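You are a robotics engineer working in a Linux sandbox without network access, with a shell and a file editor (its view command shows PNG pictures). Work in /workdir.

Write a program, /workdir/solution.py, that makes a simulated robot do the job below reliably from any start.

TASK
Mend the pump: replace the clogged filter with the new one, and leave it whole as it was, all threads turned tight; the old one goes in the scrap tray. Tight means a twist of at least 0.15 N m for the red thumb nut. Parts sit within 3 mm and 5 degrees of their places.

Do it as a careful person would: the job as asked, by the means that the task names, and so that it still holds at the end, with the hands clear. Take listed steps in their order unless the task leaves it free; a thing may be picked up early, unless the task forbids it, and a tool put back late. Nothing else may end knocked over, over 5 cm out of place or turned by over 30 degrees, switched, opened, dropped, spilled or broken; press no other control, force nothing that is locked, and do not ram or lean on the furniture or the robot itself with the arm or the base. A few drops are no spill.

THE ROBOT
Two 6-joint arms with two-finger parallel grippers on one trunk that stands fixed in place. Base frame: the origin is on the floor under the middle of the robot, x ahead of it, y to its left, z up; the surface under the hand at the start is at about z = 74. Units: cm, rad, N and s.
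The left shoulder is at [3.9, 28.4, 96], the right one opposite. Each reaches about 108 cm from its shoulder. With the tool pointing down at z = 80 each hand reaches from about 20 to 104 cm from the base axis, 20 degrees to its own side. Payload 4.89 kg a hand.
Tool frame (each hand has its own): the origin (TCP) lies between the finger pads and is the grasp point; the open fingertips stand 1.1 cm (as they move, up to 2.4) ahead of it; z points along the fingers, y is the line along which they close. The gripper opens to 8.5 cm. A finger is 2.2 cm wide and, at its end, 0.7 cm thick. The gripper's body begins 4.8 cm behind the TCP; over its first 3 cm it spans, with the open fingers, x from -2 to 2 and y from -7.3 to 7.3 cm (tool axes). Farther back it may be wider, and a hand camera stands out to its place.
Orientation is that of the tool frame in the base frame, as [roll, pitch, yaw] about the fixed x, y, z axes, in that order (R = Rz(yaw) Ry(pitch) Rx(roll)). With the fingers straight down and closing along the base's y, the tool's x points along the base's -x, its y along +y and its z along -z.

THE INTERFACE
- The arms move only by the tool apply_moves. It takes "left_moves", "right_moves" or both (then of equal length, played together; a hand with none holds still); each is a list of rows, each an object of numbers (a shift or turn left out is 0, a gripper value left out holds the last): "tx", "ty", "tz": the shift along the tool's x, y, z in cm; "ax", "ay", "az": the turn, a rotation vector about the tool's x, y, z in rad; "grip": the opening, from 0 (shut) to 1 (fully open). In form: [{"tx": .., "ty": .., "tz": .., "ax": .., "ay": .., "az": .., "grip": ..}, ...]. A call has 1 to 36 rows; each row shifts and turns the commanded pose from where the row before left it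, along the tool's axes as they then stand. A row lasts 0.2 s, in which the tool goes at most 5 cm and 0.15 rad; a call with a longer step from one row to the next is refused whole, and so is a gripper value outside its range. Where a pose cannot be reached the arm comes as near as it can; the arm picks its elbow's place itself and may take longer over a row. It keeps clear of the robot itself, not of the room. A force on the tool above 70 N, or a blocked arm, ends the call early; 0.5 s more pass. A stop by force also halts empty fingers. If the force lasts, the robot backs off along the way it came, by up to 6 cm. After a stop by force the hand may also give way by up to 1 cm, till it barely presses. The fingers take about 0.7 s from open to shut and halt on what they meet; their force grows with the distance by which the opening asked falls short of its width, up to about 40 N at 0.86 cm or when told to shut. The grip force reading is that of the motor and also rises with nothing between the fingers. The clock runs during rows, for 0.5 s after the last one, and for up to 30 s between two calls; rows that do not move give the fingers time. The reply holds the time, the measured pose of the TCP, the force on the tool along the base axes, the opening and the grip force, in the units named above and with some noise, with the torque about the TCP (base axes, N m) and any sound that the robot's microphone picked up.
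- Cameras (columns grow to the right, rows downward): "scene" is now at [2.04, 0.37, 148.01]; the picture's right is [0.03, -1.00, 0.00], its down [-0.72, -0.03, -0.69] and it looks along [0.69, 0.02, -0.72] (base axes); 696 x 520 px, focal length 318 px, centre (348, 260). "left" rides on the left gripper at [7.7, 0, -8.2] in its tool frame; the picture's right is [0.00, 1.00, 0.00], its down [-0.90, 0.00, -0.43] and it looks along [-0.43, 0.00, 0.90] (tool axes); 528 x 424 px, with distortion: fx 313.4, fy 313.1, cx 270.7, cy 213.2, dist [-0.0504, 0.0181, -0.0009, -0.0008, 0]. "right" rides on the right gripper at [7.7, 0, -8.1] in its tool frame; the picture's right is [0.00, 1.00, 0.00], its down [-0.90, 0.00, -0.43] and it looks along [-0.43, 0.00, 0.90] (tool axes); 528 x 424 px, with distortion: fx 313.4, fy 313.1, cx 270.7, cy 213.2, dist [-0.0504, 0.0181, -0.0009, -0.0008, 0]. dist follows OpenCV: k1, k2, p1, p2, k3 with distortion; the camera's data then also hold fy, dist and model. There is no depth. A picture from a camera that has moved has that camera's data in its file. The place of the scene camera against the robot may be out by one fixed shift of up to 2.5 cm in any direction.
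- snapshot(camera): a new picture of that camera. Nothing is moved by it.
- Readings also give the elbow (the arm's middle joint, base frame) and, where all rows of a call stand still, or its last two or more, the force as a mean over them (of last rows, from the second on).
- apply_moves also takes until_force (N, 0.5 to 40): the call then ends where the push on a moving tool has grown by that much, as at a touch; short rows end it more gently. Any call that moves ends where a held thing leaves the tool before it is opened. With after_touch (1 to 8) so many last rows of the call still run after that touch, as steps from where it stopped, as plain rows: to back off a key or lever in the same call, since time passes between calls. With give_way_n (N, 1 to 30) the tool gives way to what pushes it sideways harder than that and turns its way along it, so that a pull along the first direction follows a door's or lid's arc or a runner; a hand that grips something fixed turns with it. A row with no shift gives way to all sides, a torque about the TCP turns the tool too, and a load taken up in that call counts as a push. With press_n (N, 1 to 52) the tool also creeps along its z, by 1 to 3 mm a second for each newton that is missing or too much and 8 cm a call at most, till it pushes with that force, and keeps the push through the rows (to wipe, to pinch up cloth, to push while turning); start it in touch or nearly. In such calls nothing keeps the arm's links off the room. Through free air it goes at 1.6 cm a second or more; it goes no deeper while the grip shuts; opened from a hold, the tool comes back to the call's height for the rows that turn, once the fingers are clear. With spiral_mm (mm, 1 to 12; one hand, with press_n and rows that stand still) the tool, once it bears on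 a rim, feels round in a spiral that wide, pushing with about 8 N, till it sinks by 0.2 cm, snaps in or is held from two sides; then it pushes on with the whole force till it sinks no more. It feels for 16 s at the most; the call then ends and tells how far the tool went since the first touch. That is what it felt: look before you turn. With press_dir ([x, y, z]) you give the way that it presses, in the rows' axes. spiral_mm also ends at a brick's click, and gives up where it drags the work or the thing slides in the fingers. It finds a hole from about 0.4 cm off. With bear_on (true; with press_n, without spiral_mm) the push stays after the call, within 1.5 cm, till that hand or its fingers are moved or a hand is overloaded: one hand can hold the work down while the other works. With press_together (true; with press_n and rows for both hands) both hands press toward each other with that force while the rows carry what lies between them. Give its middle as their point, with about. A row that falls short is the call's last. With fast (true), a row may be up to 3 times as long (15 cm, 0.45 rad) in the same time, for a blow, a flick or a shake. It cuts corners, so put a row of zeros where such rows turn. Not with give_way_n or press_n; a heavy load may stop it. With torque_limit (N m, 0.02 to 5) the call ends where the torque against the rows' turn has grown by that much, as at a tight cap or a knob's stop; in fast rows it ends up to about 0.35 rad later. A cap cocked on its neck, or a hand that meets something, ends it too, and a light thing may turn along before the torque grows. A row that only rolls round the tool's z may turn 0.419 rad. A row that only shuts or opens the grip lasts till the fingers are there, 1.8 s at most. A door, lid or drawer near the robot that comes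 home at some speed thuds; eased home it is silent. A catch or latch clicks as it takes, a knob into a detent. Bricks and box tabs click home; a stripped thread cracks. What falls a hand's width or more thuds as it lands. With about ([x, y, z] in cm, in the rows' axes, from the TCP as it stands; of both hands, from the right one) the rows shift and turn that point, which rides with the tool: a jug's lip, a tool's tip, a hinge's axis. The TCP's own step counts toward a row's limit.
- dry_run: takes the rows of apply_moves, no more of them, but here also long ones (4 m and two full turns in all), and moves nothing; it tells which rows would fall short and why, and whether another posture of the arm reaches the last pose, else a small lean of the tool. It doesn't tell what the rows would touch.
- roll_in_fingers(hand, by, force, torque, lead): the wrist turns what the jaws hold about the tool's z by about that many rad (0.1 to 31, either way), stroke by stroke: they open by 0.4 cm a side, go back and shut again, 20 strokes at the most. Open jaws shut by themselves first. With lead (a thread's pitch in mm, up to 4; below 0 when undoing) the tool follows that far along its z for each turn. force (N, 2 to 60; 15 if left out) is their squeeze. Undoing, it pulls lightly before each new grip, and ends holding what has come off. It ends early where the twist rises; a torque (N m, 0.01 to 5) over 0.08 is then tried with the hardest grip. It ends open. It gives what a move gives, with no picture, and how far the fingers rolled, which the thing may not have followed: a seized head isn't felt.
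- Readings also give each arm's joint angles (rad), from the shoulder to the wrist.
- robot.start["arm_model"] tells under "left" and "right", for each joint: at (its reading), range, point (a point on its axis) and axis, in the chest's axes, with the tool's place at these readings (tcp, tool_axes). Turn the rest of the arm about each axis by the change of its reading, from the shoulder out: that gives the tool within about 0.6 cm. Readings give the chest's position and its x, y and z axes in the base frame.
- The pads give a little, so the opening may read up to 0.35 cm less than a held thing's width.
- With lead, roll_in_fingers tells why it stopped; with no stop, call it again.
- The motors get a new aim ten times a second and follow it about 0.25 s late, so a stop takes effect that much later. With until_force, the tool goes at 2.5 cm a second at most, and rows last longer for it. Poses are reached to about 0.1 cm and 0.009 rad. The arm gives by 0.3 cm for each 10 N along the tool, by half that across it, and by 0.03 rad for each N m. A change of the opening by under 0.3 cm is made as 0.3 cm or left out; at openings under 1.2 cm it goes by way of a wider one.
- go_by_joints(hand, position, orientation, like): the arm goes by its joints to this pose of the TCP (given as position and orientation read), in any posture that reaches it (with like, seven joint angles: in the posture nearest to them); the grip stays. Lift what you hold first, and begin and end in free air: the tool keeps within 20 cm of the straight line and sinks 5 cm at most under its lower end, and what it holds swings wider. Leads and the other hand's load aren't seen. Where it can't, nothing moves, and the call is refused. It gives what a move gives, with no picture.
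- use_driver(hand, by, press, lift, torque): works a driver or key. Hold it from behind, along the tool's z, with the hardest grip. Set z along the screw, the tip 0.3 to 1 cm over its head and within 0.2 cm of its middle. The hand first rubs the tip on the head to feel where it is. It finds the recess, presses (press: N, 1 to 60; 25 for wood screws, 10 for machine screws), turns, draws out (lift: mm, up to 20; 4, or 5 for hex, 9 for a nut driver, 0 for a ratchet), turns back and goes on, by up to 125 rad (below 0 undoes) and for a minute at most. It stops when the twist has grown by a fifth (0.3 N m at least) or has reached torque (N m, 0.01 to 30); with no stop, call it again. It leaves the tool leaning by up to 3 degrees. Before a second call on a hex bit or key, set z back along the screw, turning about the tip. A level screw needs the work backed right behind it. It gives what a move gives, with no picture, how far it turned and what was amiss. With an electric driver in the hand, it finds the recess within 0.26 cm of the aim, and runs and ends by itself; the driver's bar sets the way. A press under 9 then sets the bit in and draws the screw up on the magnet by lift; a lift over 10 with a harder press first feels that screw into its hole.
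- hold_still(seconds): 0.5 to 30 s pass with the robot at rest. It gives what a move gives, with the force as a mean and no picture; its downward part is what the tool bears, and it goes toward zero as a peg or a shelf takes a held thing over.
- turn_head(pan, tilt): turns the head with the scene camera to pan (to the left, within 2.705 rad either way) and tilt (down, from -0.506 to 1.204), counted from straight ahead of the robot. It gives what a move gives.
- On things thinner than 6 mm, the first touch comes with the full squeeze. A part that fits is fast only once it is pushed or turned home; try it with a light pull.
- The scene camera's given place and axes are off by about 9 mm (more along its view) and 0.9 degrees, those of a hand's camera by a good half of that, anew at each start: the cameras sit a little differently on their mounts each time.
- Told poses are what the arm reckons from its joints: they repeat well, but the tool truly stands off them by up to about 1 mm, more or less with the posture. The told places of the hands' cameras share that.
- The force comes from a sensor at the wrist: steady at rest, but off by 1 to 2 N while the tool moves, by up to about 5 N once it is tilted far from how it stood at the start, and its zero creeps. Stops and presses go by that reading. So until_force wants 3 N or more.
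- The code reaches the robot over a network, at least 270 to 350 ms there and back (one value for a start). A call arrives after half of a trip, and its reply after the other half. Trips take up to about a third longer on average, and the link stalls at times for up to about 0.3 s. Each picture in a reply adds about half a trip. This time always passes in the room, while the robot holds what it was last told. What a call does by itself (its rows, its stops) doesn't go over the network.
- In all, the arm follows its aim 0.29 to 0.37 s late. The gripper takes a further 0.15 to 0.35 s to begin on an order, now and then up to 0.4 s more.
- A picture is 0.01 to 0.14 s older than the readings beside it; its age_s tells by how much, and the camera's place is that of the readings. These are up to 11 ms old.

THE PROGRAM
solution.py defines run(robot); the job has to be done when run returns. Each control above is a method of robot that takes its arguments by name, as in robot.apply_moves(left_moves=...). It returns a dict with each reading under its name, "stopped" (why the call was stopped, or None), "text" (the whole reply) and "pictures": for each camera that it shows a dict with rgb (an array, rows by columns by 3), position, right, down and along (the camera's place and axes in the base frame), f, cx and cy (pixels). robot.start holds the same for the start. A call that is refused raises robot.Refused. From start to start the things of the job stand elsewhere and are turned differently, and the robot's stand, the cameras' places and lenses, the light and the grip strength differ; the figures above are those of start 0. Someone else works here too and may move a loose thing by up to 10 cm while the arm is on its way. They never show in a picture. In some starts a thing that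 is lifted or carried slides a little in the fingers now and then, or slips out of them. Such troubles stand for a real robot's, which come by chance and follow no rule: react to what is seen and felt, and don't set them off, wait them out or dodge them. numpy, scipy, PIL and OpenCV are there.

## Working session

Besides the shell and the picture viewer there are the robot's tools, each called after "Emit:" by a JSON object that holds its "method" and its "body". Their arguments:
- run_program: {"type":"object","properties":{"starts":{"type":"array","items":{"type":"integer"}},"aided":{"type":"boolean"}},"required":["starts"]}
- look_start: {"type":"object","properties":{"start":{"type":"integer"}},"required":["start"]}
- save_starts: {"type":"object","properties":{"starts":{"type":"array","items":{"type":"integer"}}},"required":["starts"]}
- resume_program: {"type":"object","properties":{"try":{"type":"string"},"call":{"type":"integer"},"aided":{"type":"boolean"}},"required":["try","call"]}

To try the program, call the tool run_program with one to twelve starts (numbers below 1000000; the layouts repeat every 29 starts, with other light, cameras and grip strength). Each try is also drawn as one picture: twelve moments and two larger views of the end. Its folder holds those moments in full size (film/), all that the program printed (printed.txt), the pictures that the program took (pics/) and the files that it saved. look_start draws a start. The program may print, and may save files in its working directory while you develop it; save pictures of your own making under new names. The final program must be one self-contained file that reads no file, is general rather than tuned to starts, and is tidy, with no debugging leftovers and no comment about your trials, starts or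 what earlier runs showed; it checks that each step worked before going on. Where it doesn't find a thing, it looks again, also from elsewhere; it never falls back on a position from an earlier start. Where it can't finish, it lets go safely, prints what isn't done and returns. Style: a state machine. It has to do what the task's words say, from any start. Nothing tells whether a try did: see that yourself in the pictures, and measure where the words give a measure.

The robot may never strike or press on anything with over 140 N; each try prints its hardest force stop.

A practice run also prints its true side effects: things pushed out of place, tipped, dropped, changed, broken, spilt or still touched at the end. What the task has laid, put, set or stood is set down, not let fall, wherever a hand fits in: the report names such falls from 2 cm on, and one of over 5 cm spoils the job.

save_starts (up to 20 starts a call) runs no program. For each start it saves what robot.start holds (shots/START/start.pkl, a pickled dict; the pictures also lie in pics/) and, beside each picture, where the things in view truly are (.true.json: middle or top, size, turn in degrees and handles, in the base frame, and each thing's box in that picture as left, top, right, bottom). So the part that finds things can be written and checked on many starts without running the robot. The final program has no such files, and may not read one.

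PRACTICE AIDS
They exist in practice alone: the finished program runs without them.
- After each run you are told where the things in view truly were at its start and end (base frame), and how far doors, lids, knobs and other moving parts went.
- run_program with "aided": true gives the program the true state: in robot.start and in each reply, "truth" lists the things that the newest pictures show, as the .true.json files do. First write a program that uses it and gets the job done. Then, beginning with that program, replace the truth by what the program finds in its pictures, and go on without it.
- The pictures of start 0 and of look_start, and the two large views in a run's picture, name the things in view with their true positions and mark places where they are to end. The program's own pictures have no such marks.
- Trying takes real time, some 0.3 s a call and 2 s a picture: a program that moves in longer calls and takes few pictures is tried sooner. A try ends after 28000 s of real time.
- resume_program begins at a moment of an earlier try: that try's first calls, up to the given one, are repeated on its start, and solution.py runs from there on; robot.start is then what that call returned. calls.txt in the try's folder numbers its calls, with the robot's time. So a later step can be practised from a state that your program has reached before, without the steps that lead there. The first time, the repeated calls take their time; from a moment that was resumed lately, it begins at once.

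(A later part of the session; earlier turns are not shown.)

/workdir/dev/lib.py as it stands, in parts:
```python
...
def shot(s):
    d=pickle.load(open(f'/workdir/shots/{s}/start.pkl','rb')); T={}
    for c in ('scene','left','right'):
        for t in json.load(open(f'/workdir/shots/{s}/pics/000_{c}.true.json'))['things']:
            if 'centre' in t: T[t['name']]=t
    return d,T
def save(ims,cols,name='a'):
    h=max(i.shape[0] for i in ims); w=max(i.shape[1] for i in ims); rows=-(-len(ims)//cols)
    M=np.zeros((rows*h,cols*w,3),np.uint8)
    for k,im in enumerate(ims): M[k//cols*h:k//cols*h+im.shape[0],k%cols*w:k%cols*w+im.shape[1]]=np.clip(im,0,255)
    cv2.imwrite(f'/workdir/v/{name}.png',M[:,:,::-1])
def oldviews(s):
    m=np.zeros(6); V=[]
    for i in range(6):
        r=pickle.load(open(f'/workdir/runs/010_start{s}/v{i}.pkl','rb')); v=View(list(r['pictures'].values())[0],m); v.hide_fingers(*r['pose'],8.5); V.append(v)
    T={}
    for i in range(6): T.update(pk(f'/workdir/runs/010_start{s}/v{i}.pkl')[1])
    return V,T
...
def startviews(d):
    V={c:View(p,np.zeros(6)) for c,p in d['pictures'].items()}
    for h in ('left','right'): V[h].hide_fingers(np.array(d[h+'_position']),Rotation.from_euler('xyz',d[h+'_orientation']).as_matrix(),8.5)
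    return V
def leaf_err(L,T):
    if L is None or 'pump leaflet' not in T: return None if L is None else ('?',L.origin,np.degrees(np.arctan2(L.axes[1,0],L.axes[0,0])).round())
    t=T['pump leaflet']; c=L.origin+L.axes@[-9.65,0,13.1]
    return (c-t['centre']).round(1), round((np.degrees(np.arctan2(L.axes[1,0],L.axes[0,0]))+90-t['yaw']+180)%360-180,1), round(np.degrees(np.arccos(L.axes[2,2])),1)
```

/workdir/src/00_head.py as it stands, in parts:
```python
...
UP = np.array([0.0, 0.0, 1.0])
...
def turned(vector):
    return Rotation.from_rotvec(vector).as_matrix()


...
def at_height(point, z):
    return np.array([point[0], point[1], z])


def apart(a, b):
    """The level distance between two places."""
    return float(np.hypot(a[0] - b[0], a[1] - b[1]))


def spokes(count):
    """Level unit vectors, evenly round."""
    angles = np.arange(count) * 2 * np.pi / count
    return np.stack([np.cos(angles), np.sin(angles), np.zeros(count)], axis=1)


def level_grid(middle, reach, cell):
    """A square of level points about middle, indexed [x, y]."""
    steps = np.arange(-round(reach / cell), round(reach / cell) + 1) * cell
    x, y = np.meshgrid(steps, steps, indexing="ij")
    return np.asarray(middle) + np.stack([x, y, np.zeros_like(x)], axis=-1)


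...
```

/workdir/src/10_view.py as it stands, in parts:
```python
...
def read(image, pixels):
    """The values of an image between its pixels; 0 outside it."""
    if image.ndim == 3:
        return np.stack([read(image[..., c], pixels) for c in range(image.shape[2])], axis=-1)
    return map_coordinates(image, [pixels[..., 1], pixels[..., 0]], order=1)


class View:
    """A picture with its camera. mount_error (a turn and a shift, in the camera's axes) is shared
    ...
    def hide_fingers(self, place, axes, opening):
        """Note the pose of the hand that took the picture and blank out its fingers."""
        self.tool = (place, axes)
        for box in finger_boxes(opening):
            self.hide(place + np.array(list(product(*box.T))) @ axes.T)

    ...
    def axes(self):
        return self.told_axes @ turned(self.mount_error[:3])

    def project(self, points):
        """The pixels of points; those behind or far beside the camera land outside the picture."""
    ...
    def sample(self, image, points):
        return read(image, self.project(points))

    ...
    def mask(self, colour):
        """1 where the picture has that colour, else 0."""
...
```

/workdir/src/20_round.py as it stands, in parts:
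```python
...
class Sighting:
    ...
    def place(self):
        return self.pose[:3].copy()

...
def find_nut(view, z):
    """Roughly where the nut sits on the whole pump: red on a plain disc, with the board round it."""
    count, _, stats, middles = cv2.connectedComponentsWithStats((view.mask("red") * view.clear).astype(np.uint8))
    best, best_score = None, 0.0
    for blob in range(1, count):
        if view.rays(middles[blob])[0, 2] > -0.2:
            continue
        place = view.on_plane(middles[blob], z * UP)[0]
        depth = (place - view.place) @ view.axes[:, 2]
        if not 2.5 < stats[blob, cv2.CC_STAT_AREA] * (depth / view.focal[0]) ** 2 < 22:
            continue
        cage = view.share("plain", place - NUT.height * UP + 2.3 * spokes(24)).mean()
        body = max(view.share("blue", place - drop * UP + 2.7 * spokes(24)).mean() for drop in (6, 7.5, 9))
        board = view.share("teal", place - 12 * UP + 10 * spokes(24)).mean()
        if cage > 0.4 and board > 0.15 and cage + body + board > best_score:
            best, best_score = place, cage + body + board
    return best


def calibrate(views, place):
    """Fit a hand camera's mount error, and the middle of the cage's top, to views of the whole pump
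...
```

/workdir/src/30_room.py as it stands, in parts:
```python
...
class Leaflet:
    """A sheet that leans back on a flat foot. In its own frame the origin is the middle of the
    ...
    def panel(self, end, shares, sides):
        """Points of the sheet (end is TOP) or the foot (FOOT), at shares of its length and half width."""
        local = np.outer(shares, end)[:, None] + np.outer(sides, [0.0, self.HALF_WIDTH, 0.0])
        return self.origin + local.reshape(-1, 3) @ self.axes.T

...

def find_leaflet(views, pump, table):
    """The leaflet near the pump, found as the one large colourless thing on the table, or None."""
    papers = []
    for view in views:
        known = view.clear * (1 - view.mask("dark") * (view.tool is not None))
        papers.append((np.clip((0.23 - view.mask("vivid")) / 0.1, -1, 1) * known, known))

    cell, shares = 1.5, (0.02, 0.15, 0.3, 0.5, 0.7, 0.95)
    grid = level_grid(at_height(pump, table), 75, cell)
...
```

Emit:
{"method": "run_program", "body": {"starts": [1,2,6,9,12,15,17,23,24,27,50,57], "aided": true}}

```text
start 1: the program ran to its end; ended at 28 s after 19 calls; force stops 0; side effects: none; picture: runs/011_start1/film.png
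truly, at the start (base frame, cm): intake plate middle [70.5, -7.0, 81.5], turned 90.0 degrees; new filter middle [68.2, -26.8, 76.0], turned -150.0 degrees; strainer cage middle [70.5, -7.0, 83.7], turned 90.0 degrees; red thumb nut middle [70.5, -7.0, 86.3], turned 90.0 degrees; clogged filter middle [70.5, -7.0, 83.0], turned 90.0 degrees; scrap tray top [64.5, 13.5, 75.3], turned 90.0 degrees; scrap tray middle [64.5, 13.5, 76.0], turned 90.0 degrees; pump leaflet middle [42.7, -8.8, 87.3], turned 89.0 degrees; pump head middle [70.5, -5.6, 80.8], turned 90.0 degrees; pump board middle [70.5, -7.0, 75.8], turned 90.0 degrees
truly, at the end (base frame, cm): intake plate middle [70.5, -7.0, 81.5], turned 90.0 degrees; new filter middle [68.2, -26.8, 76.0], turned -150.0 degrees; strainer cage middle [70.5, -7.0, 83.7], turned 90.0 degrees; red thumb nut middle [70.5, -7.0, 86.3], turned 90.0 degrees; clogged filter middle [70.5, -7.0, 83.0], turned 90.0 degrees; scrap tray top [64.5, 13.5, 75.3], turned 90.0 degrees; pump head middle [70.5, -5.6, 80.8], turned 90.0 degrees; pump board middle [70.5, -7.0, 75.8], turned 90.0 degrees; pump leaflet middle [42.7, -8.8, 87.3], turned 89.0 degrees; yellow t-shirt middle [70.0, 48.1, 74.2], its own corners (two of the hem, then the upper outer ends) [[53.3, 25.0, 74.2], [86.6, 25.0, 74.2], [95.2, 59.6, 74.3], [44.8, 59.6, 74.3]], the middle of its top edge [70.0, 68.4, 74.2], 100% lying open; scrap tray middle [64.5, 13.5, 76.0], turned 90.0 degrees

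start 2: the program ran to its end; ended at 27 s after 19 calls; force stops 0; side effects: none; picture: runs/011_start2/film.png
truly, at the start (base frame, cm): intake plate middle [70.5, -2.0, 81.5], turned 90.0 degrees; new filter middle [58.9, -13.1, 76.0], turned -57.0 degrees; strainer cage middle [70.5, -2.0, 83.7], turned 90.0 degrees; red thumb nut middle [70.5, -2.0, 86.3], turned 90.0 degrees; clogged filter middle [70.5, -2.0, 83.0], turned 90.0 degrees; scrap tray top [64.5, 18.5, 75.3], turned 90.0 degrees; pump leaflet middle [42.5, 3.9, 87.3], turned 93.0 degrees; scrap tray middle [64.5, 18.5, 76.0], turned 90.0 degrees; pump head middle [70.5, -0.6, 80.8], turned 90.0 degrees; pump board middle [70.5, -2.0, 75.8], turned 90.0 degrees
truly, at the end (base frame, cm): intake plate middle [70.5, -2.0, 81.5], turned 90.0 degrees; new filter middle [58.9, -13.1, 76.0], turned -57.0 degrees; strainer cage middle [70.5, -2.0, 83.7], turned 90.0 degrees; red thumb nut middle [70.5, -2.0, 86.3], turned 90.0 degrees; clogged filter middle [70.5, -2.0, 83.0], turned 90.0 degrees; scrap tray top [64.5, 18.5, 75.3], turned 90.0 degrees; pump head middle [70.5, -0.6, 80.8], turned 90.0 degrees; pump board middle [70.5, -2.0, 75.8], turned 90.0 degrees; pump leaflet middle [42.5, 3.9, 87.3], turned 93.0 degrees; scrap tray middle [64.5, 18.5, 76.0], turned 90.0 degrees; folded blue t-shirt middle [39.4, -12.3, 57.5], turned 179.0 degrees; clothes tray middle [39.4, -12.2, 57.2], turned 90.0 degrees; yellow t-shirt middle [70.0, 53.1, 74.2], its own corners (two of the hem, then the upper outer ends) [[53.3, 30.0, 74.2], [86.6, 30.0, 74.2], [95.2, 64.6, 74.3], [44.8, 64.6, 74.3]], the middle of its top edge [70.0, 73.4, 74.2], 100% lying open

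start 6: the program ran to its end; ended at 7 s after 5 calls; force stops 0; side effects: none; picture: runs/011_start6/film.png
truly, at the start (base frame, cm): intake plate middle [79.5, 2.0, 81.5], turned -90.0 degrees; new filter middle [87.0, 17.8, 76.0], turned -144.0 degrees; strainer cage middle [79.5, 2.0, 83.7], turned -90.0 degrees; red thumb nut middle [79.5, 2.0, 86.3], turned -90.0 degrees; clogged filter middle [79.5, 2.0, 83.0], turned -90.0 degrees; scrap tray top [85.5, -18.5, 75.3], turned -90.0 degrees
truly, at the end (base frame, cm): intake plate middle [79.5, 2.0, 81.5], turned -90.0 degrees; new filter middle [87.0, 17.8, 76.0], turned -144.0 degrees; strainer cage middle [79.5, 2.0, 83.7], turned -90.0 degrees; red thumb nut middle [79.5, 2.0, 86.3], turned -90.0 degrees; clogged filter middle [79.5, 2.0, 83.0], turned -90.0 degrees; scrap tray top [85.5, -18.5, 75.3], turned -90.0 degrees
Traceback (most recent call last):
  File "solution.py", line 787, in run
    try: _run(_REC[0])
         ~~~~^^^^^^^^^
  File "solution.py", line 732, in run
    a=arms['right' if T['scrap tray']['centre'][1]>P[1] else 'left']
                      ~^^^^^^^^^^^^^^
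KeyError: 'scrap tray'

start 9: the program ran to its end; ended at 30 s after 19 calls; force stops 0; side effects: none; picture: runs/011_start9/film.png
truly, at the start (base frame, cm): intake plate middle [79.5, 2.0, 81.5], turned -90.0 degrees; new filter middle [82.0, 16.1, 76.0], turned 122.0 degrees; strainer cage middle [79.5, 2.0, 83.7], turned -90.0 degrees; red thumb nut middle [79.5, 2.0, 86.3], turned -90.0 degrees; clogged filter middle [79.5, 2.0, 83.0], turned -90.0 degrees; scrap tray top [85.5, -18.5, 75.3], turned -90.0 degrees; pump head middle [79.5, 0.5, 80.8], turned -90.0 degrees; scrap tray middle [85.5, -18.5, 76.0], turned -90.0 degrees
truly, at the end (base frame, cm): intake plate middle [79.5, 2.0, 81.5], turned -90.0 degrees; new filter middle [82.0, 16.1, 76.0], turned 122.0 degrees; strainer cage middle [79.5, 2.0, 83.7], turned -90.0 degrees; red thumb nut middle [79.5, 2.0, 86.3], turned -90.0 degrees; clogged filter middle [79.5, 2.0, 83.0], turned -90.0 degrees; scrap tray top [85.5, -18.5, 75.3], turned -90.0 degrees; pump head middle [79.5, 0.5, 80.8], turned -90.0 degrees; pump board middle [79.5, 2.0, 75.8], turned -90.0 degrees; pump leaflet middle [105.6, -4.8, 87.3], turned -90.0 degrees; scrap tray middle [85.5, -18.5, 76.0], turned -90.0 degrees

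start 12: the program ran to its end; ended at 26 s after 19 calls; force stops 0; side effects: none; picture: runs/011_start12/film.png
truly, at the start (base frame, cm): intake plate middle [75.5, -12.0, 81.5], turned 90.0 degrees; new filter middle [66.4, -17.3, 76.0], turned -25.0 degrees; strainer cage middle [75.5, -12.0, 83.7], turned 90.0 degrees; red thumb nut middle [75.5, -12.0, 86.3], turned 90.0 degrees; clogged filter middle [75.5, -12.0, 83.0], turned 90.0 degrees; scrap tray top [69.5, 8.5, 75.3], turned 90.0 degrees; pump leaflet middle [43.8, -7.1, 87.3], turned 86.0 degrees; scrap tray middle [69.5, 8.5, 76.0], turned 90.0 degrees; pump head middle [75.5, -10.6, 80.8], turned 90.0 degrees; pump board middle [75.5, -12.0, 75.8], turned 90.0 degrees
truly, at the end (base frame, cm): intake plate middle [75.5, -12.0, 81.5], turned 90.0 degrees; new filter middle [66.4, -17.3, 76.0], turned -25.0 degrees; strainer cage middle [75.5, -12.0, 83.7], turned 90.0 degrees; red thumb nut middle [75.5, -12.0, 86.3], turned 90.0 degrees; clogged filter middle [75.5, -12.0, 83.0], turned 90.0 degrees; scrap tray top [69.5, 8.5, 75.3], turned 90.0 degrees; pump head middle [75.5, -10.6, 80.8], turned 90.0 degrees; pump board middle [75.5, -12.0, 75.8], turned 90.0 degrees; pump leaflet middle [43.8, -7.1, 87.3], turned 86.0 degrees; scrap tray middle [69.5, 8.5, 76.0], turned 90.0 degrees; folded green t-shirt middle [44.1, -22.5, 59.6], turned -179.0 degrees; folded blue t-shirt middle [44.4, -22.3, 57.5], turned 179.0 degrees; clothes tray middle [44.4, -22.2, 57.2], turned 90.0 degrees; yellow t-shirt middle [75.0, 43.1, 74.2], its own corners (two of the hem, then the upper outer ends) [[58.3, 20.0, 74.2], [91.6, 20.0, 74.2], [100.2, 54.6, 74.3], [49.8, 54.6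, 74.3]], the middle of its top edge [75.0, 63.4, 74.2], 100% lying open

start 15: the program ran to its end; ended at 28 s after 19 calls; force stops 0; side effects: none; picture: runs/011_start15/film.png
truly, at the start (base frame, cm): intake plate middle [79.5, 2.0, 81.5], turned -90.0 degrees; new filter middle [84.8, 17.6, 76.0], turned 100.0 degrees; strainer cage middle [79.5, 2.0, 83.7], turned -90.0 degrees; red thumb nut middle [79.5, 2.0, 86.3], turned -90.0 degrees; clogged filter middle [79.5, 2.0, 83.0], turned -90.0 degrees; scrap tray top [85.5, -18.5, 75.3], turned -90.0 degrees; scrap tray middle [85.5, -18.5, 76.0], turned -90.0 degrees
truly, at the end (base frame, cm): intake plate middle [79.5, 2.0, 81.5], turned -90.0 degrees; new filter middle [84.8, 17.6, 76.0], turned 100.0 degrees; strainer cage middle [79.5, 2.0, 83.7], turned -90.0 degrees; red thumb nut middle [79.5, 2.0, 86.3], turned -90.0 degrees; clogged filter middle [79.5, 2.0, 83.0], turned -90.0 degrees; scrap tray top [85.5, -18.5, 75.3], turned -90.0 degrees; pump head middle [79.5, 0.5, 80.8], turned -90.0 degrees; pump board middle [79.5, 2.0, 75.8], turned -90.0 degrees; pump leaflet middle [110.0, 2.3, 87.3], turned -92.0 degrees; scrap tray middle [85.5, -18.5, 76.0], turned -90.0 degrees

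start 17: the program ran to its end; ended at 30 s after 19 calls; force stops 0; side effects: none; picture: runs/011_start17/film.png
truly, at the start (base frame, cm): intake plate middle [75.5, -7.0, 81.5], turned 90.0 degrees; new filter middle [66.3, -36.3, 75.7], turned -105.0 degrees; metal screen middle [75.5, -7.0, 84.7], turned 90.0 degrees; strainer cage middle [75.5, -7.0, 83.7], turned 90.0 degrees; red thumb nut middle [75.5, -7.0, 86.3], turned 90.0 degrees; clogged filter middle [75.5, -7.0, 83.0], turned 90.0 degrees; scrap tray top [69.5, 13.5, 75.3], turned 90.0 degrees; scrap tray middle [69.5, 13.5, 76.0], turned 90.0 degrees; pump leaflet middle [46.5, -9.8, 87.3], turned 102.0 degrees; pump head middle [75.5, -5.6, 80.8], turned 90.0 degrees; pump board middle [75.5, -7.0, 75.8], turned 90.0 degrees
truly, at the end (base frame, cm): intake plate middle [75.5, -7.0, 81.5], turned 90.0 degrees; new filter middle [66.3, -36.3, 75.7], turned -105.0 degrees; strainer cage middle [75.5, -7.0, 83.7], turned 90.0 degrees; red thumb nut middle [75.5, -7.0, 86.3], turned 90.0 degrees; clogged filter middle [75.5, -7.0, 83.0], turned 90.0 degrees; scrap tray top [69.5, 13.5, 75.3], turned 90.0 degrees; pump head middle [75.5, -5.6, 80.8], turned 90.0 degrees; pump leaflet middle [46.5, -9.8, 87.3], turned 102.0 degrees; pump board middle [75.5, -7.0, 75.8], turned 90.0 degrees; folded green t-shirt middle [44.1, -17.5, 59.6], turned -179.0 degrees; yellow t-shirt middle [75.0, 48.1, 74.2], its own corners (two of the hem, then the upper outer ends) [[58.3, 25.0, 74.2], [91.6, 25.0, 74.2], [100.2, 59.6, 74.3], [49.8, 59.6, 74.3]], the middle of its top edge [75.0, 68.4, 74.2], 100% lying open

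start 23: the program ran to its end; ended at 29 s after 19 calls; force stops 0; side effects: none; picture: runs/011_start23/film.png
truly, at the start (base frame, cm): intake plate middle [70.5, -7.0, 81.5], turned 90.0 degrees; new filter middle [60.1, -22.4, 76.0], turned -92.0 degrees; metal screen middle [70.5, -7.0, 84.7], turned 90.0 degrees; strainer cage middle [70.5, -7.0, 83.7], turned 90.0 degrees; red thumb nut middle [70.5, -7.0, 86.3], turned 90.0 degrees; clogged filter middle [70.5, -7.0, 83.0], turned 90.0 degrees; scrap tray top [64.5, 13.5, 75.3], turned 90.0 degrees; scrap tray middle [64.5, 13.5, 76.0], turned 90.0 degrees; pump leaflet middle [43.1, -6.3, 87.3], turned 86.0 degrees; pump head middle [70.5, -5.6, 80.8], turned 90.0 degrees; pump board middle [70.5, -7.0, 75.8], turned 90.0 degrees
truly, at the end (base frame, cm): intake plate middle [70.5, -7.0, 81.5], turned 90.0 degrees; new filter middle [60.1, -22.4, 76.0], turned -92.0 degrees; strainer cage middle [70.5, -7.0, 83.7], turned 90.0 degrees; red thumb nut middle [70.5, -7.0, 86.3], turned 90.0 degrees; clogged filter middle [70.5, -7.0, 83.0], turned 90.0 degrees; scrap tray top [64.5, 13.5, 75.3], turned 90.0 degrees; pump head middle [70.5, -5.6, 80.8], turned 90.0 degrees; pump leaflet middle [43.1, -6.3, 87.3], turned 86.0 degrees; pump board middle [70.5, -7.0, 75.8], turned 90.0 degrees; scrap tray middle [64.5, 13.5, 76.0], turned 90.0 degrees; folded blue t-shirt middle [39.4, -17.3, 57.5], turned 179.0 degrees; yellow t-shirt middle [70.0, 48.1, 74.2], its own corners (two of the hem, then the upper outer ends) [[53.3, 25.0, 74.2], [86.6, 25.0, 74.2], [95.2, 59.6, 74.3], [44.8, 59.6, 74.3]], the middle of its top edge [70.0, 68.4, 74.2], 100% lying open; clothes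 tray middle [39.4, -17.2, 57.2], turned 90.0 degrees

start 24: the program ran to its end; ended at 26 s after 19 calls; force stops 0; side effects: none; picture: runs/011_start24/film.png
truly, at the start (base frame, cm): intake plate middle [70.5, 8.0, 81.5], turned 90.0 degrees; new filter middle [68.8, -1.1, 76.0], turned -144.0 degrees; strainer cage middle [70.5, 8.0, 83.7], turned 90.0 degrees; red thumb nut middle [70.5, 8.0, 86.3], turned 90.0 degrees; clogged filter middle [70.5, 8.0, 83.0], turned 90.0 degrees; scrap tray top [64.5, 28.5, 75.3], turned 90.0 degrees; pump leaflet middle [41.2, 12.2, 87.3], turned 83.0 degrees; scrap tray middle [64.5, 28.5, 76.0], turned 90.0 degrees; pump head middle [70.5, 9.4, 80.8], turned 90.0 degrees; pump board middle [70.5, 8.0, 75.8], turned 90.0 degrees
truly, at the end (base frame, cm): intake plate middle [70.5, 8.0, 81.5], turned 90.0 degrees; new filter middle [68.8, -1.1, 76.0], turned -144.0 degrees; strainer cage middle [70.5, 8.0, 83.7], turned 90.0 degrees; red thumb nut middle [70.5, 8.0, 86.3], turned 90.0 degrees; clogged filter middle [70.5, 8.0, 83.0], turned 90.0 degrees; scrap tray top [64.5, 28.5, 75.3], turned 90.0 degrees; pump head middle [70.5, 9.4, 80.8], turned 90.0 degrees; pump board middle [70.5, 8.0, 75.8], turned 90.0 degrees; pump leaflet middle [41.2, 12.2, 87.3], turned 83.0 degrees; scrap tray middle [64.5, 28.5, 76.0], turned 90.0 degrees

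start 27: the program ran to its end; ended at 28 s after 19 calls; force stops 0; side effects: none; picture: runs/011_start27/film.png
truly, at the start (base frame, cm): intake plate middle [75.5, -2.0, 81.5], turned 90.0 degrees; new filter middle [69.1, -32.2, 75.6], turned 33.0 degrees; metal screen middle [75.5, -2.0, 84.7], turned 90.0 degrees; strainer cage middle [75.5, -2.0, 83.7], turned 90.0 degrees; red thumb nut middle [75.5, -2.0, 86.3], turned 90.0 degrees; clogged filter middle [75.5, -2.0, 83.0], turned 90.0 degrees; scrap tray top [69.5, 18.5, 75.3], turned 90.0 degrees; pump leaflet middle [46.9, -0.6, 87.3], turned 87.0 degrees; scrap tray middle [69.5, 18.5, 76.0], turned 90.0 degrees; pump head middle [75.5, -0.6, 80.8], turned 90.0 degrees; pump board middle [75.5, -2.0, 75.8], turned 90.0 degrees
truly, at the end (base frame, cm): intake plate middle [75.5, -2.0, 81.5], turned 90.0 degrees; new filter middle [69.1, -32.2, 75.6], turned 33.0 degrees; strainer cage middle [75.5, -2.0, 83.7], turned 90.0 degrees; red thumb nut middle [75.5, -2.0, 86.3], turned 90.0 degrees; clogged filter middle [75.5, -2.0, 83.0], turned 90.0 degrees; scrap tray top [69.5, 18.5, 75.3], turned 90.0 degrees; pump head middle [75.5, -0.6, 80.8], turned 90.0 degrees; pump board middle [75.5, -2.0, 75.8], turned 90.0 degrees; pump leaflet middle [46.9, -0.6, 87.3], turned 87.0 degrees; yellow t-shirt middle [75.0, 53.1, 74.2], its own corners (two of the hem, then the upper outer ends) [[58.3, 30.0, 74.2], [91.6, 30.0, 74.2], [100.2, 64.6, 74.3], [49.8, 64.6, 74.3]], the middle of its top edge [75.0, 73.4, 74.2], 100% lying open

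start 50: the program ran to its end; ended at 26 s after 19 calls; force stops 0; side effects: none; picture: runs/011_start50/film.png
truly, at the start (base frame, cm): intake plate middle [70.6, 3.0, 81.5], turned 90.0 degrees; new filter middle [67.7, -4.5, 76.2], turned 157.0 degrees; strainer cage middle [70.6, 3.0, 83.7], turned 90.0 degrees; red thumb nut middle [70.6, 3.0, 86.3], turned 90.0 degrees; clogged filter middle [70.6, 3.0, 83.0], turned 91.0 degrees; scrap tray top [64.6, 23.5, 75.3], turned 90.0 degrees; pump leaflet middle [50.3, 7.7, 89.0], turned 118.0 degrees; scrap tray middle [64.6, 23.5, 76.0], turned 90.0 degrees; pump head middle [70.6, 4.5, 80.8], turned 90.0 degrees; yellow t-shirt middle [70.0, 58.1, 74.2], its own corners (two of the hem, then the upper outer ends) [[53.3, 35.0, 74.2], [86.6, 35.0, 74.2], [95.2, 69.6, 74.3], [44.8, 69.6, 74.3]], the middle of its top edge [70.0, 78.4, 74.2], 100% lying open
truly, at the end (base frame, cm): intake plate middle [70.6, 3.0, 81.5], turned 90.0 degrees; new filter middle [67.7, -4.5, 76.2], turned 157.0 degrees; strainer cage middle [70.6, 3.0, 83.7], turned 90.0 degrees; red thumb nut middle [70.6, 3.0, 86.3], turned 90.0 degrees; clogged filter middle [70.6, 3.0, 83.0], turned 91.0 degrees; scrap tray top [64.6, 23.5, 75.3], turned 90.0 degrees; pump head middle [70.6, 4.5, 80.8], turned 90.0 degrees; pump board middle [70.6, 3.0, 75.8], turned 90.0 degrees; pump leaflet middle [50.3, 7.7, 89.0], turned 118.0 degrees; scrap tray middle [64.6, 23.5, 76.0], turned 90.0 degrees; yellow t-shirt middle [70.0, 58.1, 74.2], its own corners (two of the hem, then the upper outer ends) [[53.3, 35.0, 74.2], [86.6, 35.0, 74.2], [95.2, 69.6, 74.3], [44.8, 69.6, 74.3]], the middle of its top edge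 [70.0, 78.4, 74.2], 100% lying open

start 57: the program ran to its end; ended at 29 s after 19 calls; force stops 0; side effects: none; picture: runs/011_start57/film.png
truly, at the start (base frame, cm): intake plate middle [74.5, 7.0, 81.5], turned -90.0 degrees; new filter middle [84.5, 10.2, 76.0], turned 128.0 degrees; strainer cage middle [74.5, 7.0, 83.7], turned -90.0 degrees; red thumb nut middle [74.5, 7.0, 86.3], turned -90.0 degrees; clogged filter middle [74.5, 7.0, 83.0], turned -90.0 degrees; scrap tray top [80.5, -13.5, 75.3], turned -90.0 degrees; pump head middle [74.5, 5.5, 80.8], turned -90.0 degrees; pump board middle [74.5, 7.0, 75.8], turned -90.0 degrees; scrap tray middle [80.5, -13.5, 76.0], turned -90.0 degrees; pump leaflet middle [100.7, 7.7, 87.3], turned -86.0 degrees
truly, at the end (base frame, cm): intake plate middle [74.5, 7.0, 81.5], turned -90.0 degrees; new filter middle [84.5, 10.2, 76.0], turned 128.0 degrees; strainer cage middle [74.5, 7.0, 83.7], turned -90.0 degrees; red thumb nut middle [74.5, 7.0, 86.3], turned -90.0 degrees; clogged filter middle [74.5, 7.0, 83.0], turned -90.0 degrees; scrap tray top [80.5, -13.5, 75.3], turned -90.0 degrees; pump head middle [74.5, 5.5, 80.8], turned -90.0 degrees; pump leaflet middle [100.7, 7.7, 87.3], turned -86.0 degrees; pump board middle [74.5, 7.0, 75.8], turned -90.0 degrees; scrap tray middle [80.5, -13.5, 76.0], turned -90.0 degrees; yellow t-shirt middle [75.0, -48.2, 74.2], its own corners (two of the hem, then the upper outer ends) [[91.6, -25.0, 74.2], [58.3, -25.0, 74.2], [49.7, -59.6, 74.3], [100.2, -59.6, 74.3]], the middle of its top edge [75.0, -68.4, 74.2], 100% lying open
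```

```bash
cd /workdir; cat runs/011_start1/trace.txt; ls runs/011_start1/pics | tr '\n' ' '; cat >> dev/lib.py <<'E'
class Log:
    """entries: n,name,kw,reply,state ; views by n"""
    def __init__(s,d):
        s.d=d=d if d.startswith('/') else glob.glob(f'/workdir/runs/{d}')[0]; s.E=[]; f=open(d+'/log.pkl','rb')
        while True:
            try: s.E.append(pickle.load(f))
            except Exception: break
        s.mount={c:np.zeros(6) for c in ('scene','left','right')}; s.T={}; s.snaps=[]; last=None
        for n,name,kw,r,st in s.E:
            for t in r.get('truth') or []:
                if 'centre' in t: s.T.setdefault(t['name'],t)
            if 'left_position' in r: last=r
            for c in r['pictures']: s.snaps.append((n,c,st,last))
    def truth(s,n): return {t['name']:t for t in s.E[n][3].get('truth') or [] if 'centre' in t}
    def rgb(s,n,c): return cv2.imread(f'{s.d}/pics/{n:03d}_{c}.png')[:,:,::-1]
    def view(s,n,c=None):
        n,c,st,r=[e for e in s.snaps if e[0]==n and c in (None,e[1])][0]
        v=View({**s.E[n][3]['pictures'][c],'rgb':s.rgb(n,c)},s.mount[c]); v.n=n
        if c!='scene': v.hide_fingers(np.array(r[c+'_position']),Rotation.from_euler('xyz',r[c+'_orientation']).as_matrix(),r[c+'_opening']); v.opening=r[c+'_opening']
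        return v
    def hand(s): return [s.view(n,c) for n,c,_,_ in s.snaps if n and c!='scene']
    def scene(s): return [s.view(n,c) for n,c,_,_ in s.snaps if c=='scene']
E
python3 - <<'E'
exec(open('/workdir/dev/lib.py').read())
ims=[]
for s in (9,57,12):
    L=Log(f'011_start{s}'); V=L.hand()
    ims+=[cv2.resize(v.rgb,(396,318),interpolation=cv2.INTER_AREA) for v in V[:3]+L.scene()[1:]]
save(ims,4)
E
```

```text
#19 28s end real 35 cpu 0
000_left.json 000_left.png 000_right.json 000_right.png 000_scene.json 000_scene.png 006_scene.json 006_scene.png 008_right.json 008_right.png 011_right.json 011_right.png 013_right.json 013_right.png 016_right.json 016_right.png 018_right.json 018_right.png 021_right.json 021_right.png 023_right.json 023_right.png [ WARN:0@0.178] global loadsave.cpp:275 findDecoder imread_('/workdir/runs/011_start9/pics/007_left.png'): can't open/read file: check file path/integrity
Traceback (most recent call last):
  File "<stdin>", line 4, in <module>
  File "<string>", line 68, in hand
  File "<string>", line 65, in view
  File "<string>", line 62, in rgb
TypeError: 'NoneType' object is not subscriptable
```

View /workdir/v/a.png

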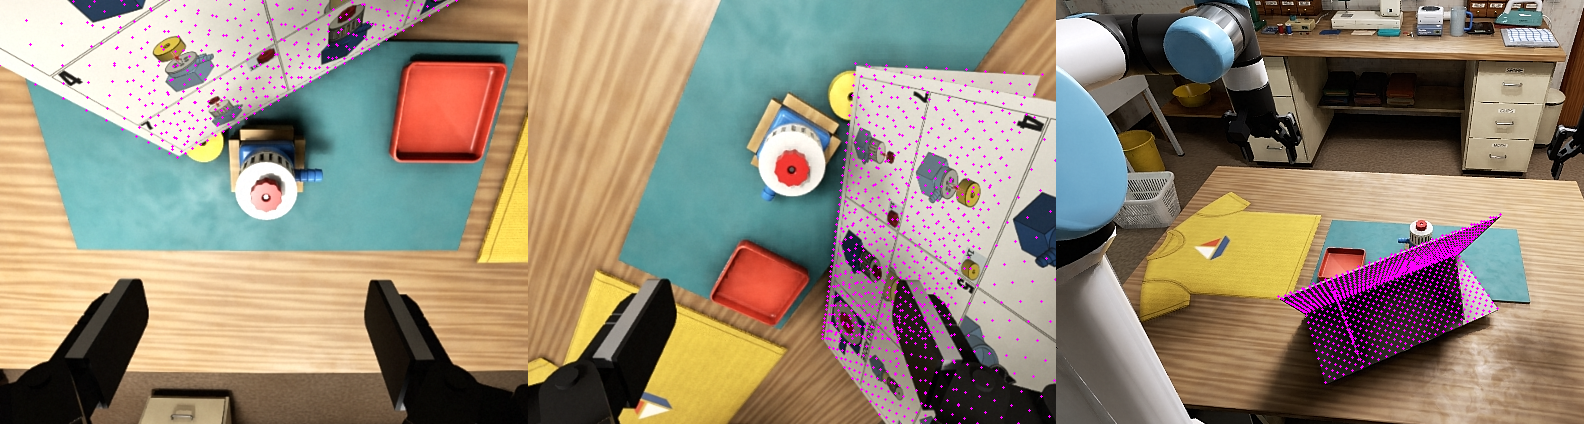

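```bash
cd /workdir
python3 - <<'E'
p='/workdir/dev/lib.py'; s=open(p).read()
s=s.replace("return cv2.imread(f'{s.d}/pics/{n:03d}_{c}.png')[:,:,::-1]","return cv2.imread(sorted(glob.glob(f'{s.d}/pics/*_{c}.png'),key=lambda f:int(os.path.basename(f).split('_')[0]))[[e[0] for e in s.snaps if e[1]==c].index(n)])[:,:,::-1]")
open(p,'w').write(s)
exec(s)
ims=[]
for s in (9,57,12):
    L=Log(f'011_start{s}'); V=L.hand()
    ims+=[cv2.resize(v.rgb,(396,318),interpolation=cv2.INTER_AREA) for v in V[:3]+L.scene()[1:]]
save(ims,4)
E
```

```text
(no output)
```

View /workdir/v/a.png

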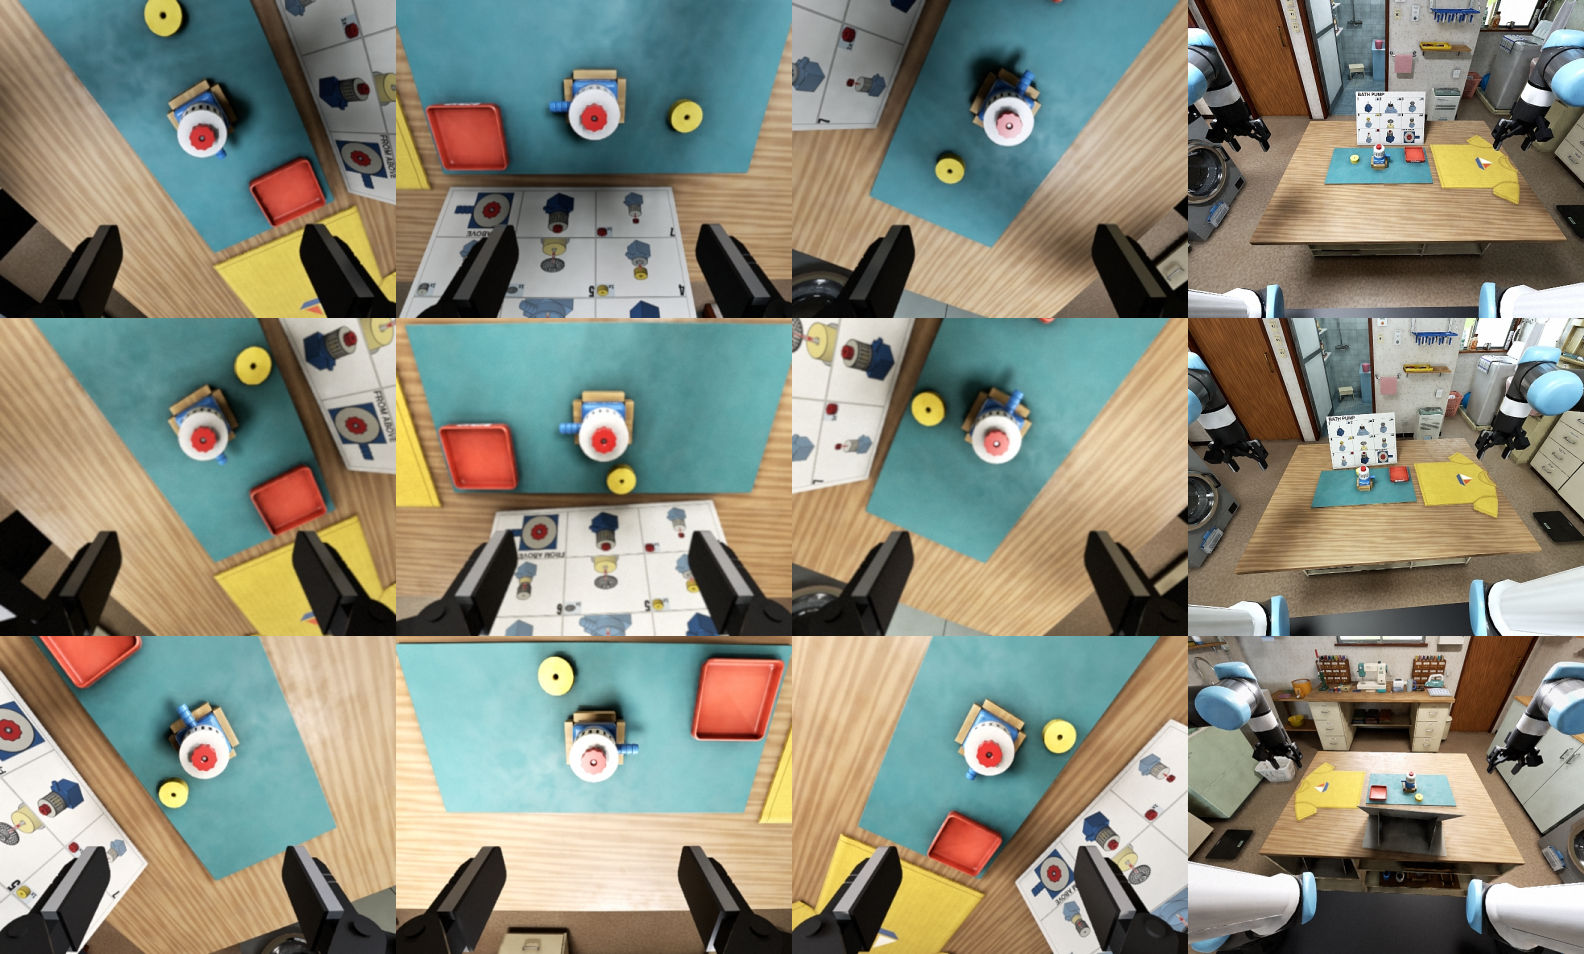

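```bash
cd /workdir; cat > dev/t4.py <<'E'
exec(open('/workdir/dev/lib.py').read())
def dataset():
    if os.path.exists('/workdir/v/cal.pkl'): C=pickle.load(open('/workdir/v/cal.pkl','rb'))
    else: C={}
    for s in (1,2,9,12,15,17,23,24,27,50,57,16,20,21,28):
        if s in (16,20,21,28):
            V,T=oldviews(s); d,T0=shot(s); T={**T0,**T}; S=startviews(d)['scene']
        else:
            L=Log(f'011_start{s}'); V=L.hand(); T=L.T; S=L.scene()[1]
        P=at_height(T['strainer cage']['centre'],85.6)
        if s not in C:
            t=time.time(); p1=calibrate(V[:3],P+[1,1,0]); p=calibrate(V[:6],p1); print(s,'cal',p1-P,p-P,round(time.time()-t,1))
            V[0].mount_error[3:]+=(85.6-p[2])*UP@V[0].told_axes; p[2]=85.6; C[s]=(p,V[0].mount_error.copy())
            pickle.dump(C,open('/workdir/v/cal.pkl','wb'))
        p,V[0].mount_error[:]=C[s]
        n=find_nut(S,86.5); S.mount_error[3:]+=(p+0.9*UP-n)@S.told_axes
        yield s,V,S,T,p
if __name__=='__main__':
    for s in sorted(map(int,os.listdir('/workdir/shots'))):
        d,T=shot(s); n=find_nut(startviews(d)['scene'],86.5)
        if n is None or apart(n,T['strainer cage']['centre'])>3: print('scene',s,n,T['strainer cage']['centre'])
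    for s,V,S,T,p in dataset():
        t=time.time(); L=find_leaflet(V[:3]+[S],p,74); print(s,leaf_err(L,T),round(time.time()-t,1))
E
python3 dev/t4.py
```

```text
scene 2 [75.432 -1.055 86.5  ] [70.5, -2.0, 83.7]
scene 12 [ 80.342 -13.262  86.5  ] [75.5, -12.0, 83.7]
scene 14 [74.117 -2.888 86.5  ] [70.5, -2.0, 83.7]
scene 15 [84.572  1.317 86.5  ] [79.5, 2.0, 83.7]
scene 18 [74.361 -7.631 86.5  ] [70.5, -7.0, 83.7]
scene 22 [ 73.689 -14.205  86.5  ] [70.5, -12.0, 83.7]
scene 28 [78.734  8.646 86.5  ] [74.5, 7.0, 83.7]
scene 35 [82.916  1.727 86.5  ] [79.5, 2.0, 83.7]
scene 44 [83.906  2.577 86.5  ] [79.5, 2.0, 83.7]
scene 50 [ 282.659 -168.864   86.5  ] [70.6, 3.0, 83.7]
scene 57 [78.175  7.102 86.5  ] [74.5, 7.0, 83.7]
1 cal [ 0.042  0.03  -0.217] [ 0.058 -0.022 -0.838] 1.9
1 (array([ 0.1, -0.5,  0.2]), np.float64(0.9), np.float64(0.6)) 0.6
2 cal [0.014 0.047 1.263] [0.001 0.034 0.829] 1.9
2 (array([ 0.1, -0.4,  0.1]), np.float64(0.7), np.float64(0.5)) 0.7
9 cal [-0.033 -0.084  1.643] [-0.055 -0.068  1.195] 2.0
9 (array([11.5,  3.6,  0.2]), np.float64(-86.6), np.float64(1.1)) 0.7
12 cal [-0.02   0.048  1.238] [0.001 0.027 0.629] 1.9
12 (array([0.3, 0.1, 0.3]), np.float64(0.2), np.float64(1.0)) 0.7
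15 cal [ 0.003 -0.028  1.576] [-0.004 -0.02   1.058] 2.1
15 (array([3.1, 7.2, 4.3]), np.float64(110.3), np.float64(11.5)) 0.7
17 cal [ 0.115 -0.104  0.447] [ 0.082 -0.118 -0.165] 1.8
17 (array([-0. , -0.2,  0. ]), np.float64(-0.5), np.float64(0.4)) 0.7
23 cal [ 0.001 -0.093  0.82 ] [ 0.011 -0.05   0.13 ] 2.1
23 (array([ 37.7, -15.9,   0.4]), np.float64(11.1), np.float64(1.2)) 0.7
24 cal [ 0.02  -0.013  0.39 ] [-0.     0.026 -0.222] 2.1
24 (array([0.2, 0.4, 0.2]), np.float64(-0.6), np.float64(0.8)) 0.8
27 cal [ 0.023 -0.049  0.927] [ 0.032 -0.007  0.358] 2.0
27 (array([0.1, 0.1, 0.2]), np.float64(0.7), np.float64(0.8)) 0.8
50 cal [ 0.035 -0.015  0.482] [0.024 0.02  0.003] 2.0
50 (array([-0. ,  0.3,  0.4]), np.float64(-0.2), np.float64(5.8)) 0.9
57 cal [-0.057 -0.029  1.065] [-0.049 -0.026  0.492] 2.1
57 (array([ 4.5, -2.6,  1.8]), np.float64(-112.5), np.float64(4.7)) 0.8
16 cal [ 0.002  0.067 -0.501] [ 0.011  0.035 -0.762] 2.0
16 (array([0. , 0.4, 0.1]), np.float64(-1.0), np.float64(0.3)) 0.9
20 cal [-0.027  0.012 -0.062] [-0.025  0.017 -0.327] 2.3
20 (array([ 0.2, -0.1,  0.2]), np.float64(0.1), np.float64(0.7)) 0.8
21 cal [-0.004 -0.037  0.157] [ 0.011 -0.05   0.022] 2.0
21 (array([0. , 0.3, 0.3]), np.float64(-0.6), np.float64(5.6)) 0.9
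28 cal [-0.04   0.032  1.759] [-0.038  0.015  1.555] 2.6
28 (array([ 2.9, -1.5,  0.5]), np.float64(-115.5), np.float64(2.6)) 0.8
```

```bash
cd /workdir; python3 - <<'E'
p='src/20_round.py'; s=open(p).read()
s=s.replace("""        if not 2.5 < stats[blob, cv2.CC_STAT_AREA] * (depth / view.focal[0]) ** 2 < 22:
            continue
""","""        area = stats[blob, cv2.CC_STAT_AREA] * (depth / view.focal[0]) ** 2
        if not (2.5 < area < 22 and 30 < np.hypot(*place[:2]) < 110):
            continue
""")
open(p,'w').write(s)
p='src/30_room.py'; s=open(p).read()
a=s.index("def find_leaflet")
s=s[:a]+'''def leaflet_guesses(views, papers, pump, table):
    """For each way that it may face, where a leaflet turned toward the pump covers the most paper."""
    cell, shares = 1.5, (0.02, 0.15, 0.3, 0.5, 0.7, 0.95)
    grid = level_grid(at_height(pump, table), 75, cell)
    layers = [sum(view.sample(paper, grid + share * Leaflet.TOP[2] * UP) for view, paper in zip(views, papers))
              for share in shares]
    guesses = []
    for facing in spokes(72):
        yaw = np.arctan2(facing[1], facing[0])
        ahead, aside, _ = np.moveaxis(level_grid(np.zeros(3), 30, cell) @ turned(yaw * UP), -1, 0)

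        def along(layer, distance):
            band = (abs(aside) < Leaflet.HALF_WIDTH) & (abs(ahead - distance) < 1)
            return cv2.filter2D(layer, -1, band.astype(np.float32) / band.sum())

        score = sum(along(layer, share * Leaflet.TOP[0] - 0.5) for layer, share in zip(layers, shares))
        score += 3 * (along(layers[0], -1.5) - along(layers[0], 1.5))
        score[(np.linalg.norm((grid - pump)[..., :2], axis=-1) > 48) | ((pump - grid) @ facing < 4)] = -np.inf
        guesses.append((score.max(), *grid[np.unravel_index(score.argmax(), score.shape)][:2], yaw, 0.0, 0.0))
    peaks = [guess for k, guess in enumerate(guesses) if guess == max((guesses * 3)[k + 68:k + 77])]
    return [np.array(guess[1:]) for guess in sorted(peaks, reverse=True)[:4]]


def find_leaflet(views, pump, table):
    """The leaflet near the pump, found as the one large colourless thing on the table, or None."""
    knowns = [view.clear * (1 - view.mask("dark") * (view.tool is not None)) for view in views]
    papers = [np.clip((0.2 - view.mask("vivid")) / 0.15, -1, 1) * known * (1.0 if view.tool else 0.4)
              for view, known in zip(views, knowns)]
    scale = np.array([1, 1, 0.05, 0.04, 0.04])

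    def mismatch(scaled, gap):
        """Low where paper lies just inside the leaflet's edges and something else just outside."""
        leaflet, along, sides = Leaflet(scaled * scale, table), np.linspace(0.03, 0.97, 24), np.linspace(-1, 1, 40)
        lines = []
        for step in np.array([-1, -0.35, 1, 0.35]) * gap:
            ends = np.array([-1, 1]) * (1 + step / Leaflet.HALF_WIDTH)
            lines.append(np.concatenate([
                leaflet.panel(Leaflet.TOP, along, ends), leaflet.panel(Leaflet.FOOT, along[::2], ends),
                leaflet.panel(Leaflet.TOP, [0, 1], sides) + np.repeat([leaflet.axes[:, 0], UP], 40, axis=0) * step,
                leaflet.panel(Leaflet.FOOT, [1], sides[::2]) - leaflet.axes[:, 0] * step]))
        total = 6 * abs(scaled[3:]).sum()
        for view, paper, known in zip(views, papers, knowns):
            pixels = view.project(np.reshape(lines, (2, -1, 3)))
            inside, outside = read(paper, pixels)
            total += ((outside - inside) * read(known, pixels).min(axis=0)).sum()
        return total

    def refine(scaled, gaps):
        for gap in gaps:
            options = {"initial_simplex": scaled + np.eye(6, 5) * gap, "xatol": 0.1 * gap, "fatol": 1, "maxfev": 150}
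            scaled = minimize(mismatch, scaled, (gap,), method="Nelder-Mead", options=options).x
        return scaled

    rough = [refine(guess / scale, (3.0, 1.5)) for guess in leaflet_guesses(views, papers, pump, table)]
    best = refine(min(rough, key=lambda scaled: mismatch(scaled, 1.5)), (0.7, 0.3))
    return Leaflet(best * scale, table) if mismatch(best, 1.0) < -60 else None


'''
open(p,'w').write(s)
E
sed -i 's/>3: print/>6: print/' dev/t4.py; sed -i 's/    return Leaflet(best \* scale, table) if/    print([round(mismatch(r,1.5)) for r in rough],round(mismatch(best,1.0)),end=" ")  #DBG\n&/' src/30_room.py; python3 dev/t4.py | sed 's/np.float64//g'; sed -i '/#DBG/d' src/30_room.py
```

```text
[-499, -297, -153] -482 1 (array([ 0. , -0.5,  0.1]), (0.9), (0.5)) 1.0
[-418, -226, -151] -387 2 (array([ 0.1, -0.1,  0.2]), (1.1), (0.5)) 1.0
[-351, -106, -215] -319 9 (array([-0.3, -0.5,  0.2]), (-0.4), (0.6)) 1.1
[-387, -144, -115, -127] -380 12 (array([0.6, 0. , 0.4]), (-0.1), (3.0)) 1.2
[-381, -91, -150, -177] -322 15 (array([-1.4,  0.7,  1. ]), (-0.9), (5.0)) 1.1
[-382, -157, -43] -356 17 (array([-0. , -0.1,  0. ]), (-0.5), (0.3)) 1.0
[-426, -296] -423 23 (array([0.1, 0.1, 0.3]), (0.1), (0.8)) 0.9
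[-414, -120, -118] -384 24 (array([0.2, 0.4, 0.2]), (-0.7), (0.8)) 1.0
[-418, -140, -52, -20] -397 27 (array([0. , 0.1, 0.2]), (0.7), (0.7)) 1.1
[-488, -204, -127, -170] -404 50 (array([-0. ,  0.3,  0.4]), (-0.4), (5.7)) 1.3
[-482, -91, -190, -199] -431 57 (array([-0.2,  0.3,  0.2]), (-0.3), (0.8)) 1.1
[-372, -47, -136] -335 16 (array([0.6, 0.4, 0.4]), (-1.2), (2.7)) 1.1
[-439, -201, -142] -415 20 (array([ 0.1, -0.1,  0.2]), (0.1), (0.7)) 1.0
[-549, -126, -128, -153] -467 21 (array([-0.1,  0.3,  0.3]), (-0.5), (5.5)) 1.2
[-342, -155, -102, -309] -311 28 (array([-0.3,  0.7,  0.3]), (-0.1), (1.0)) 1.2
```

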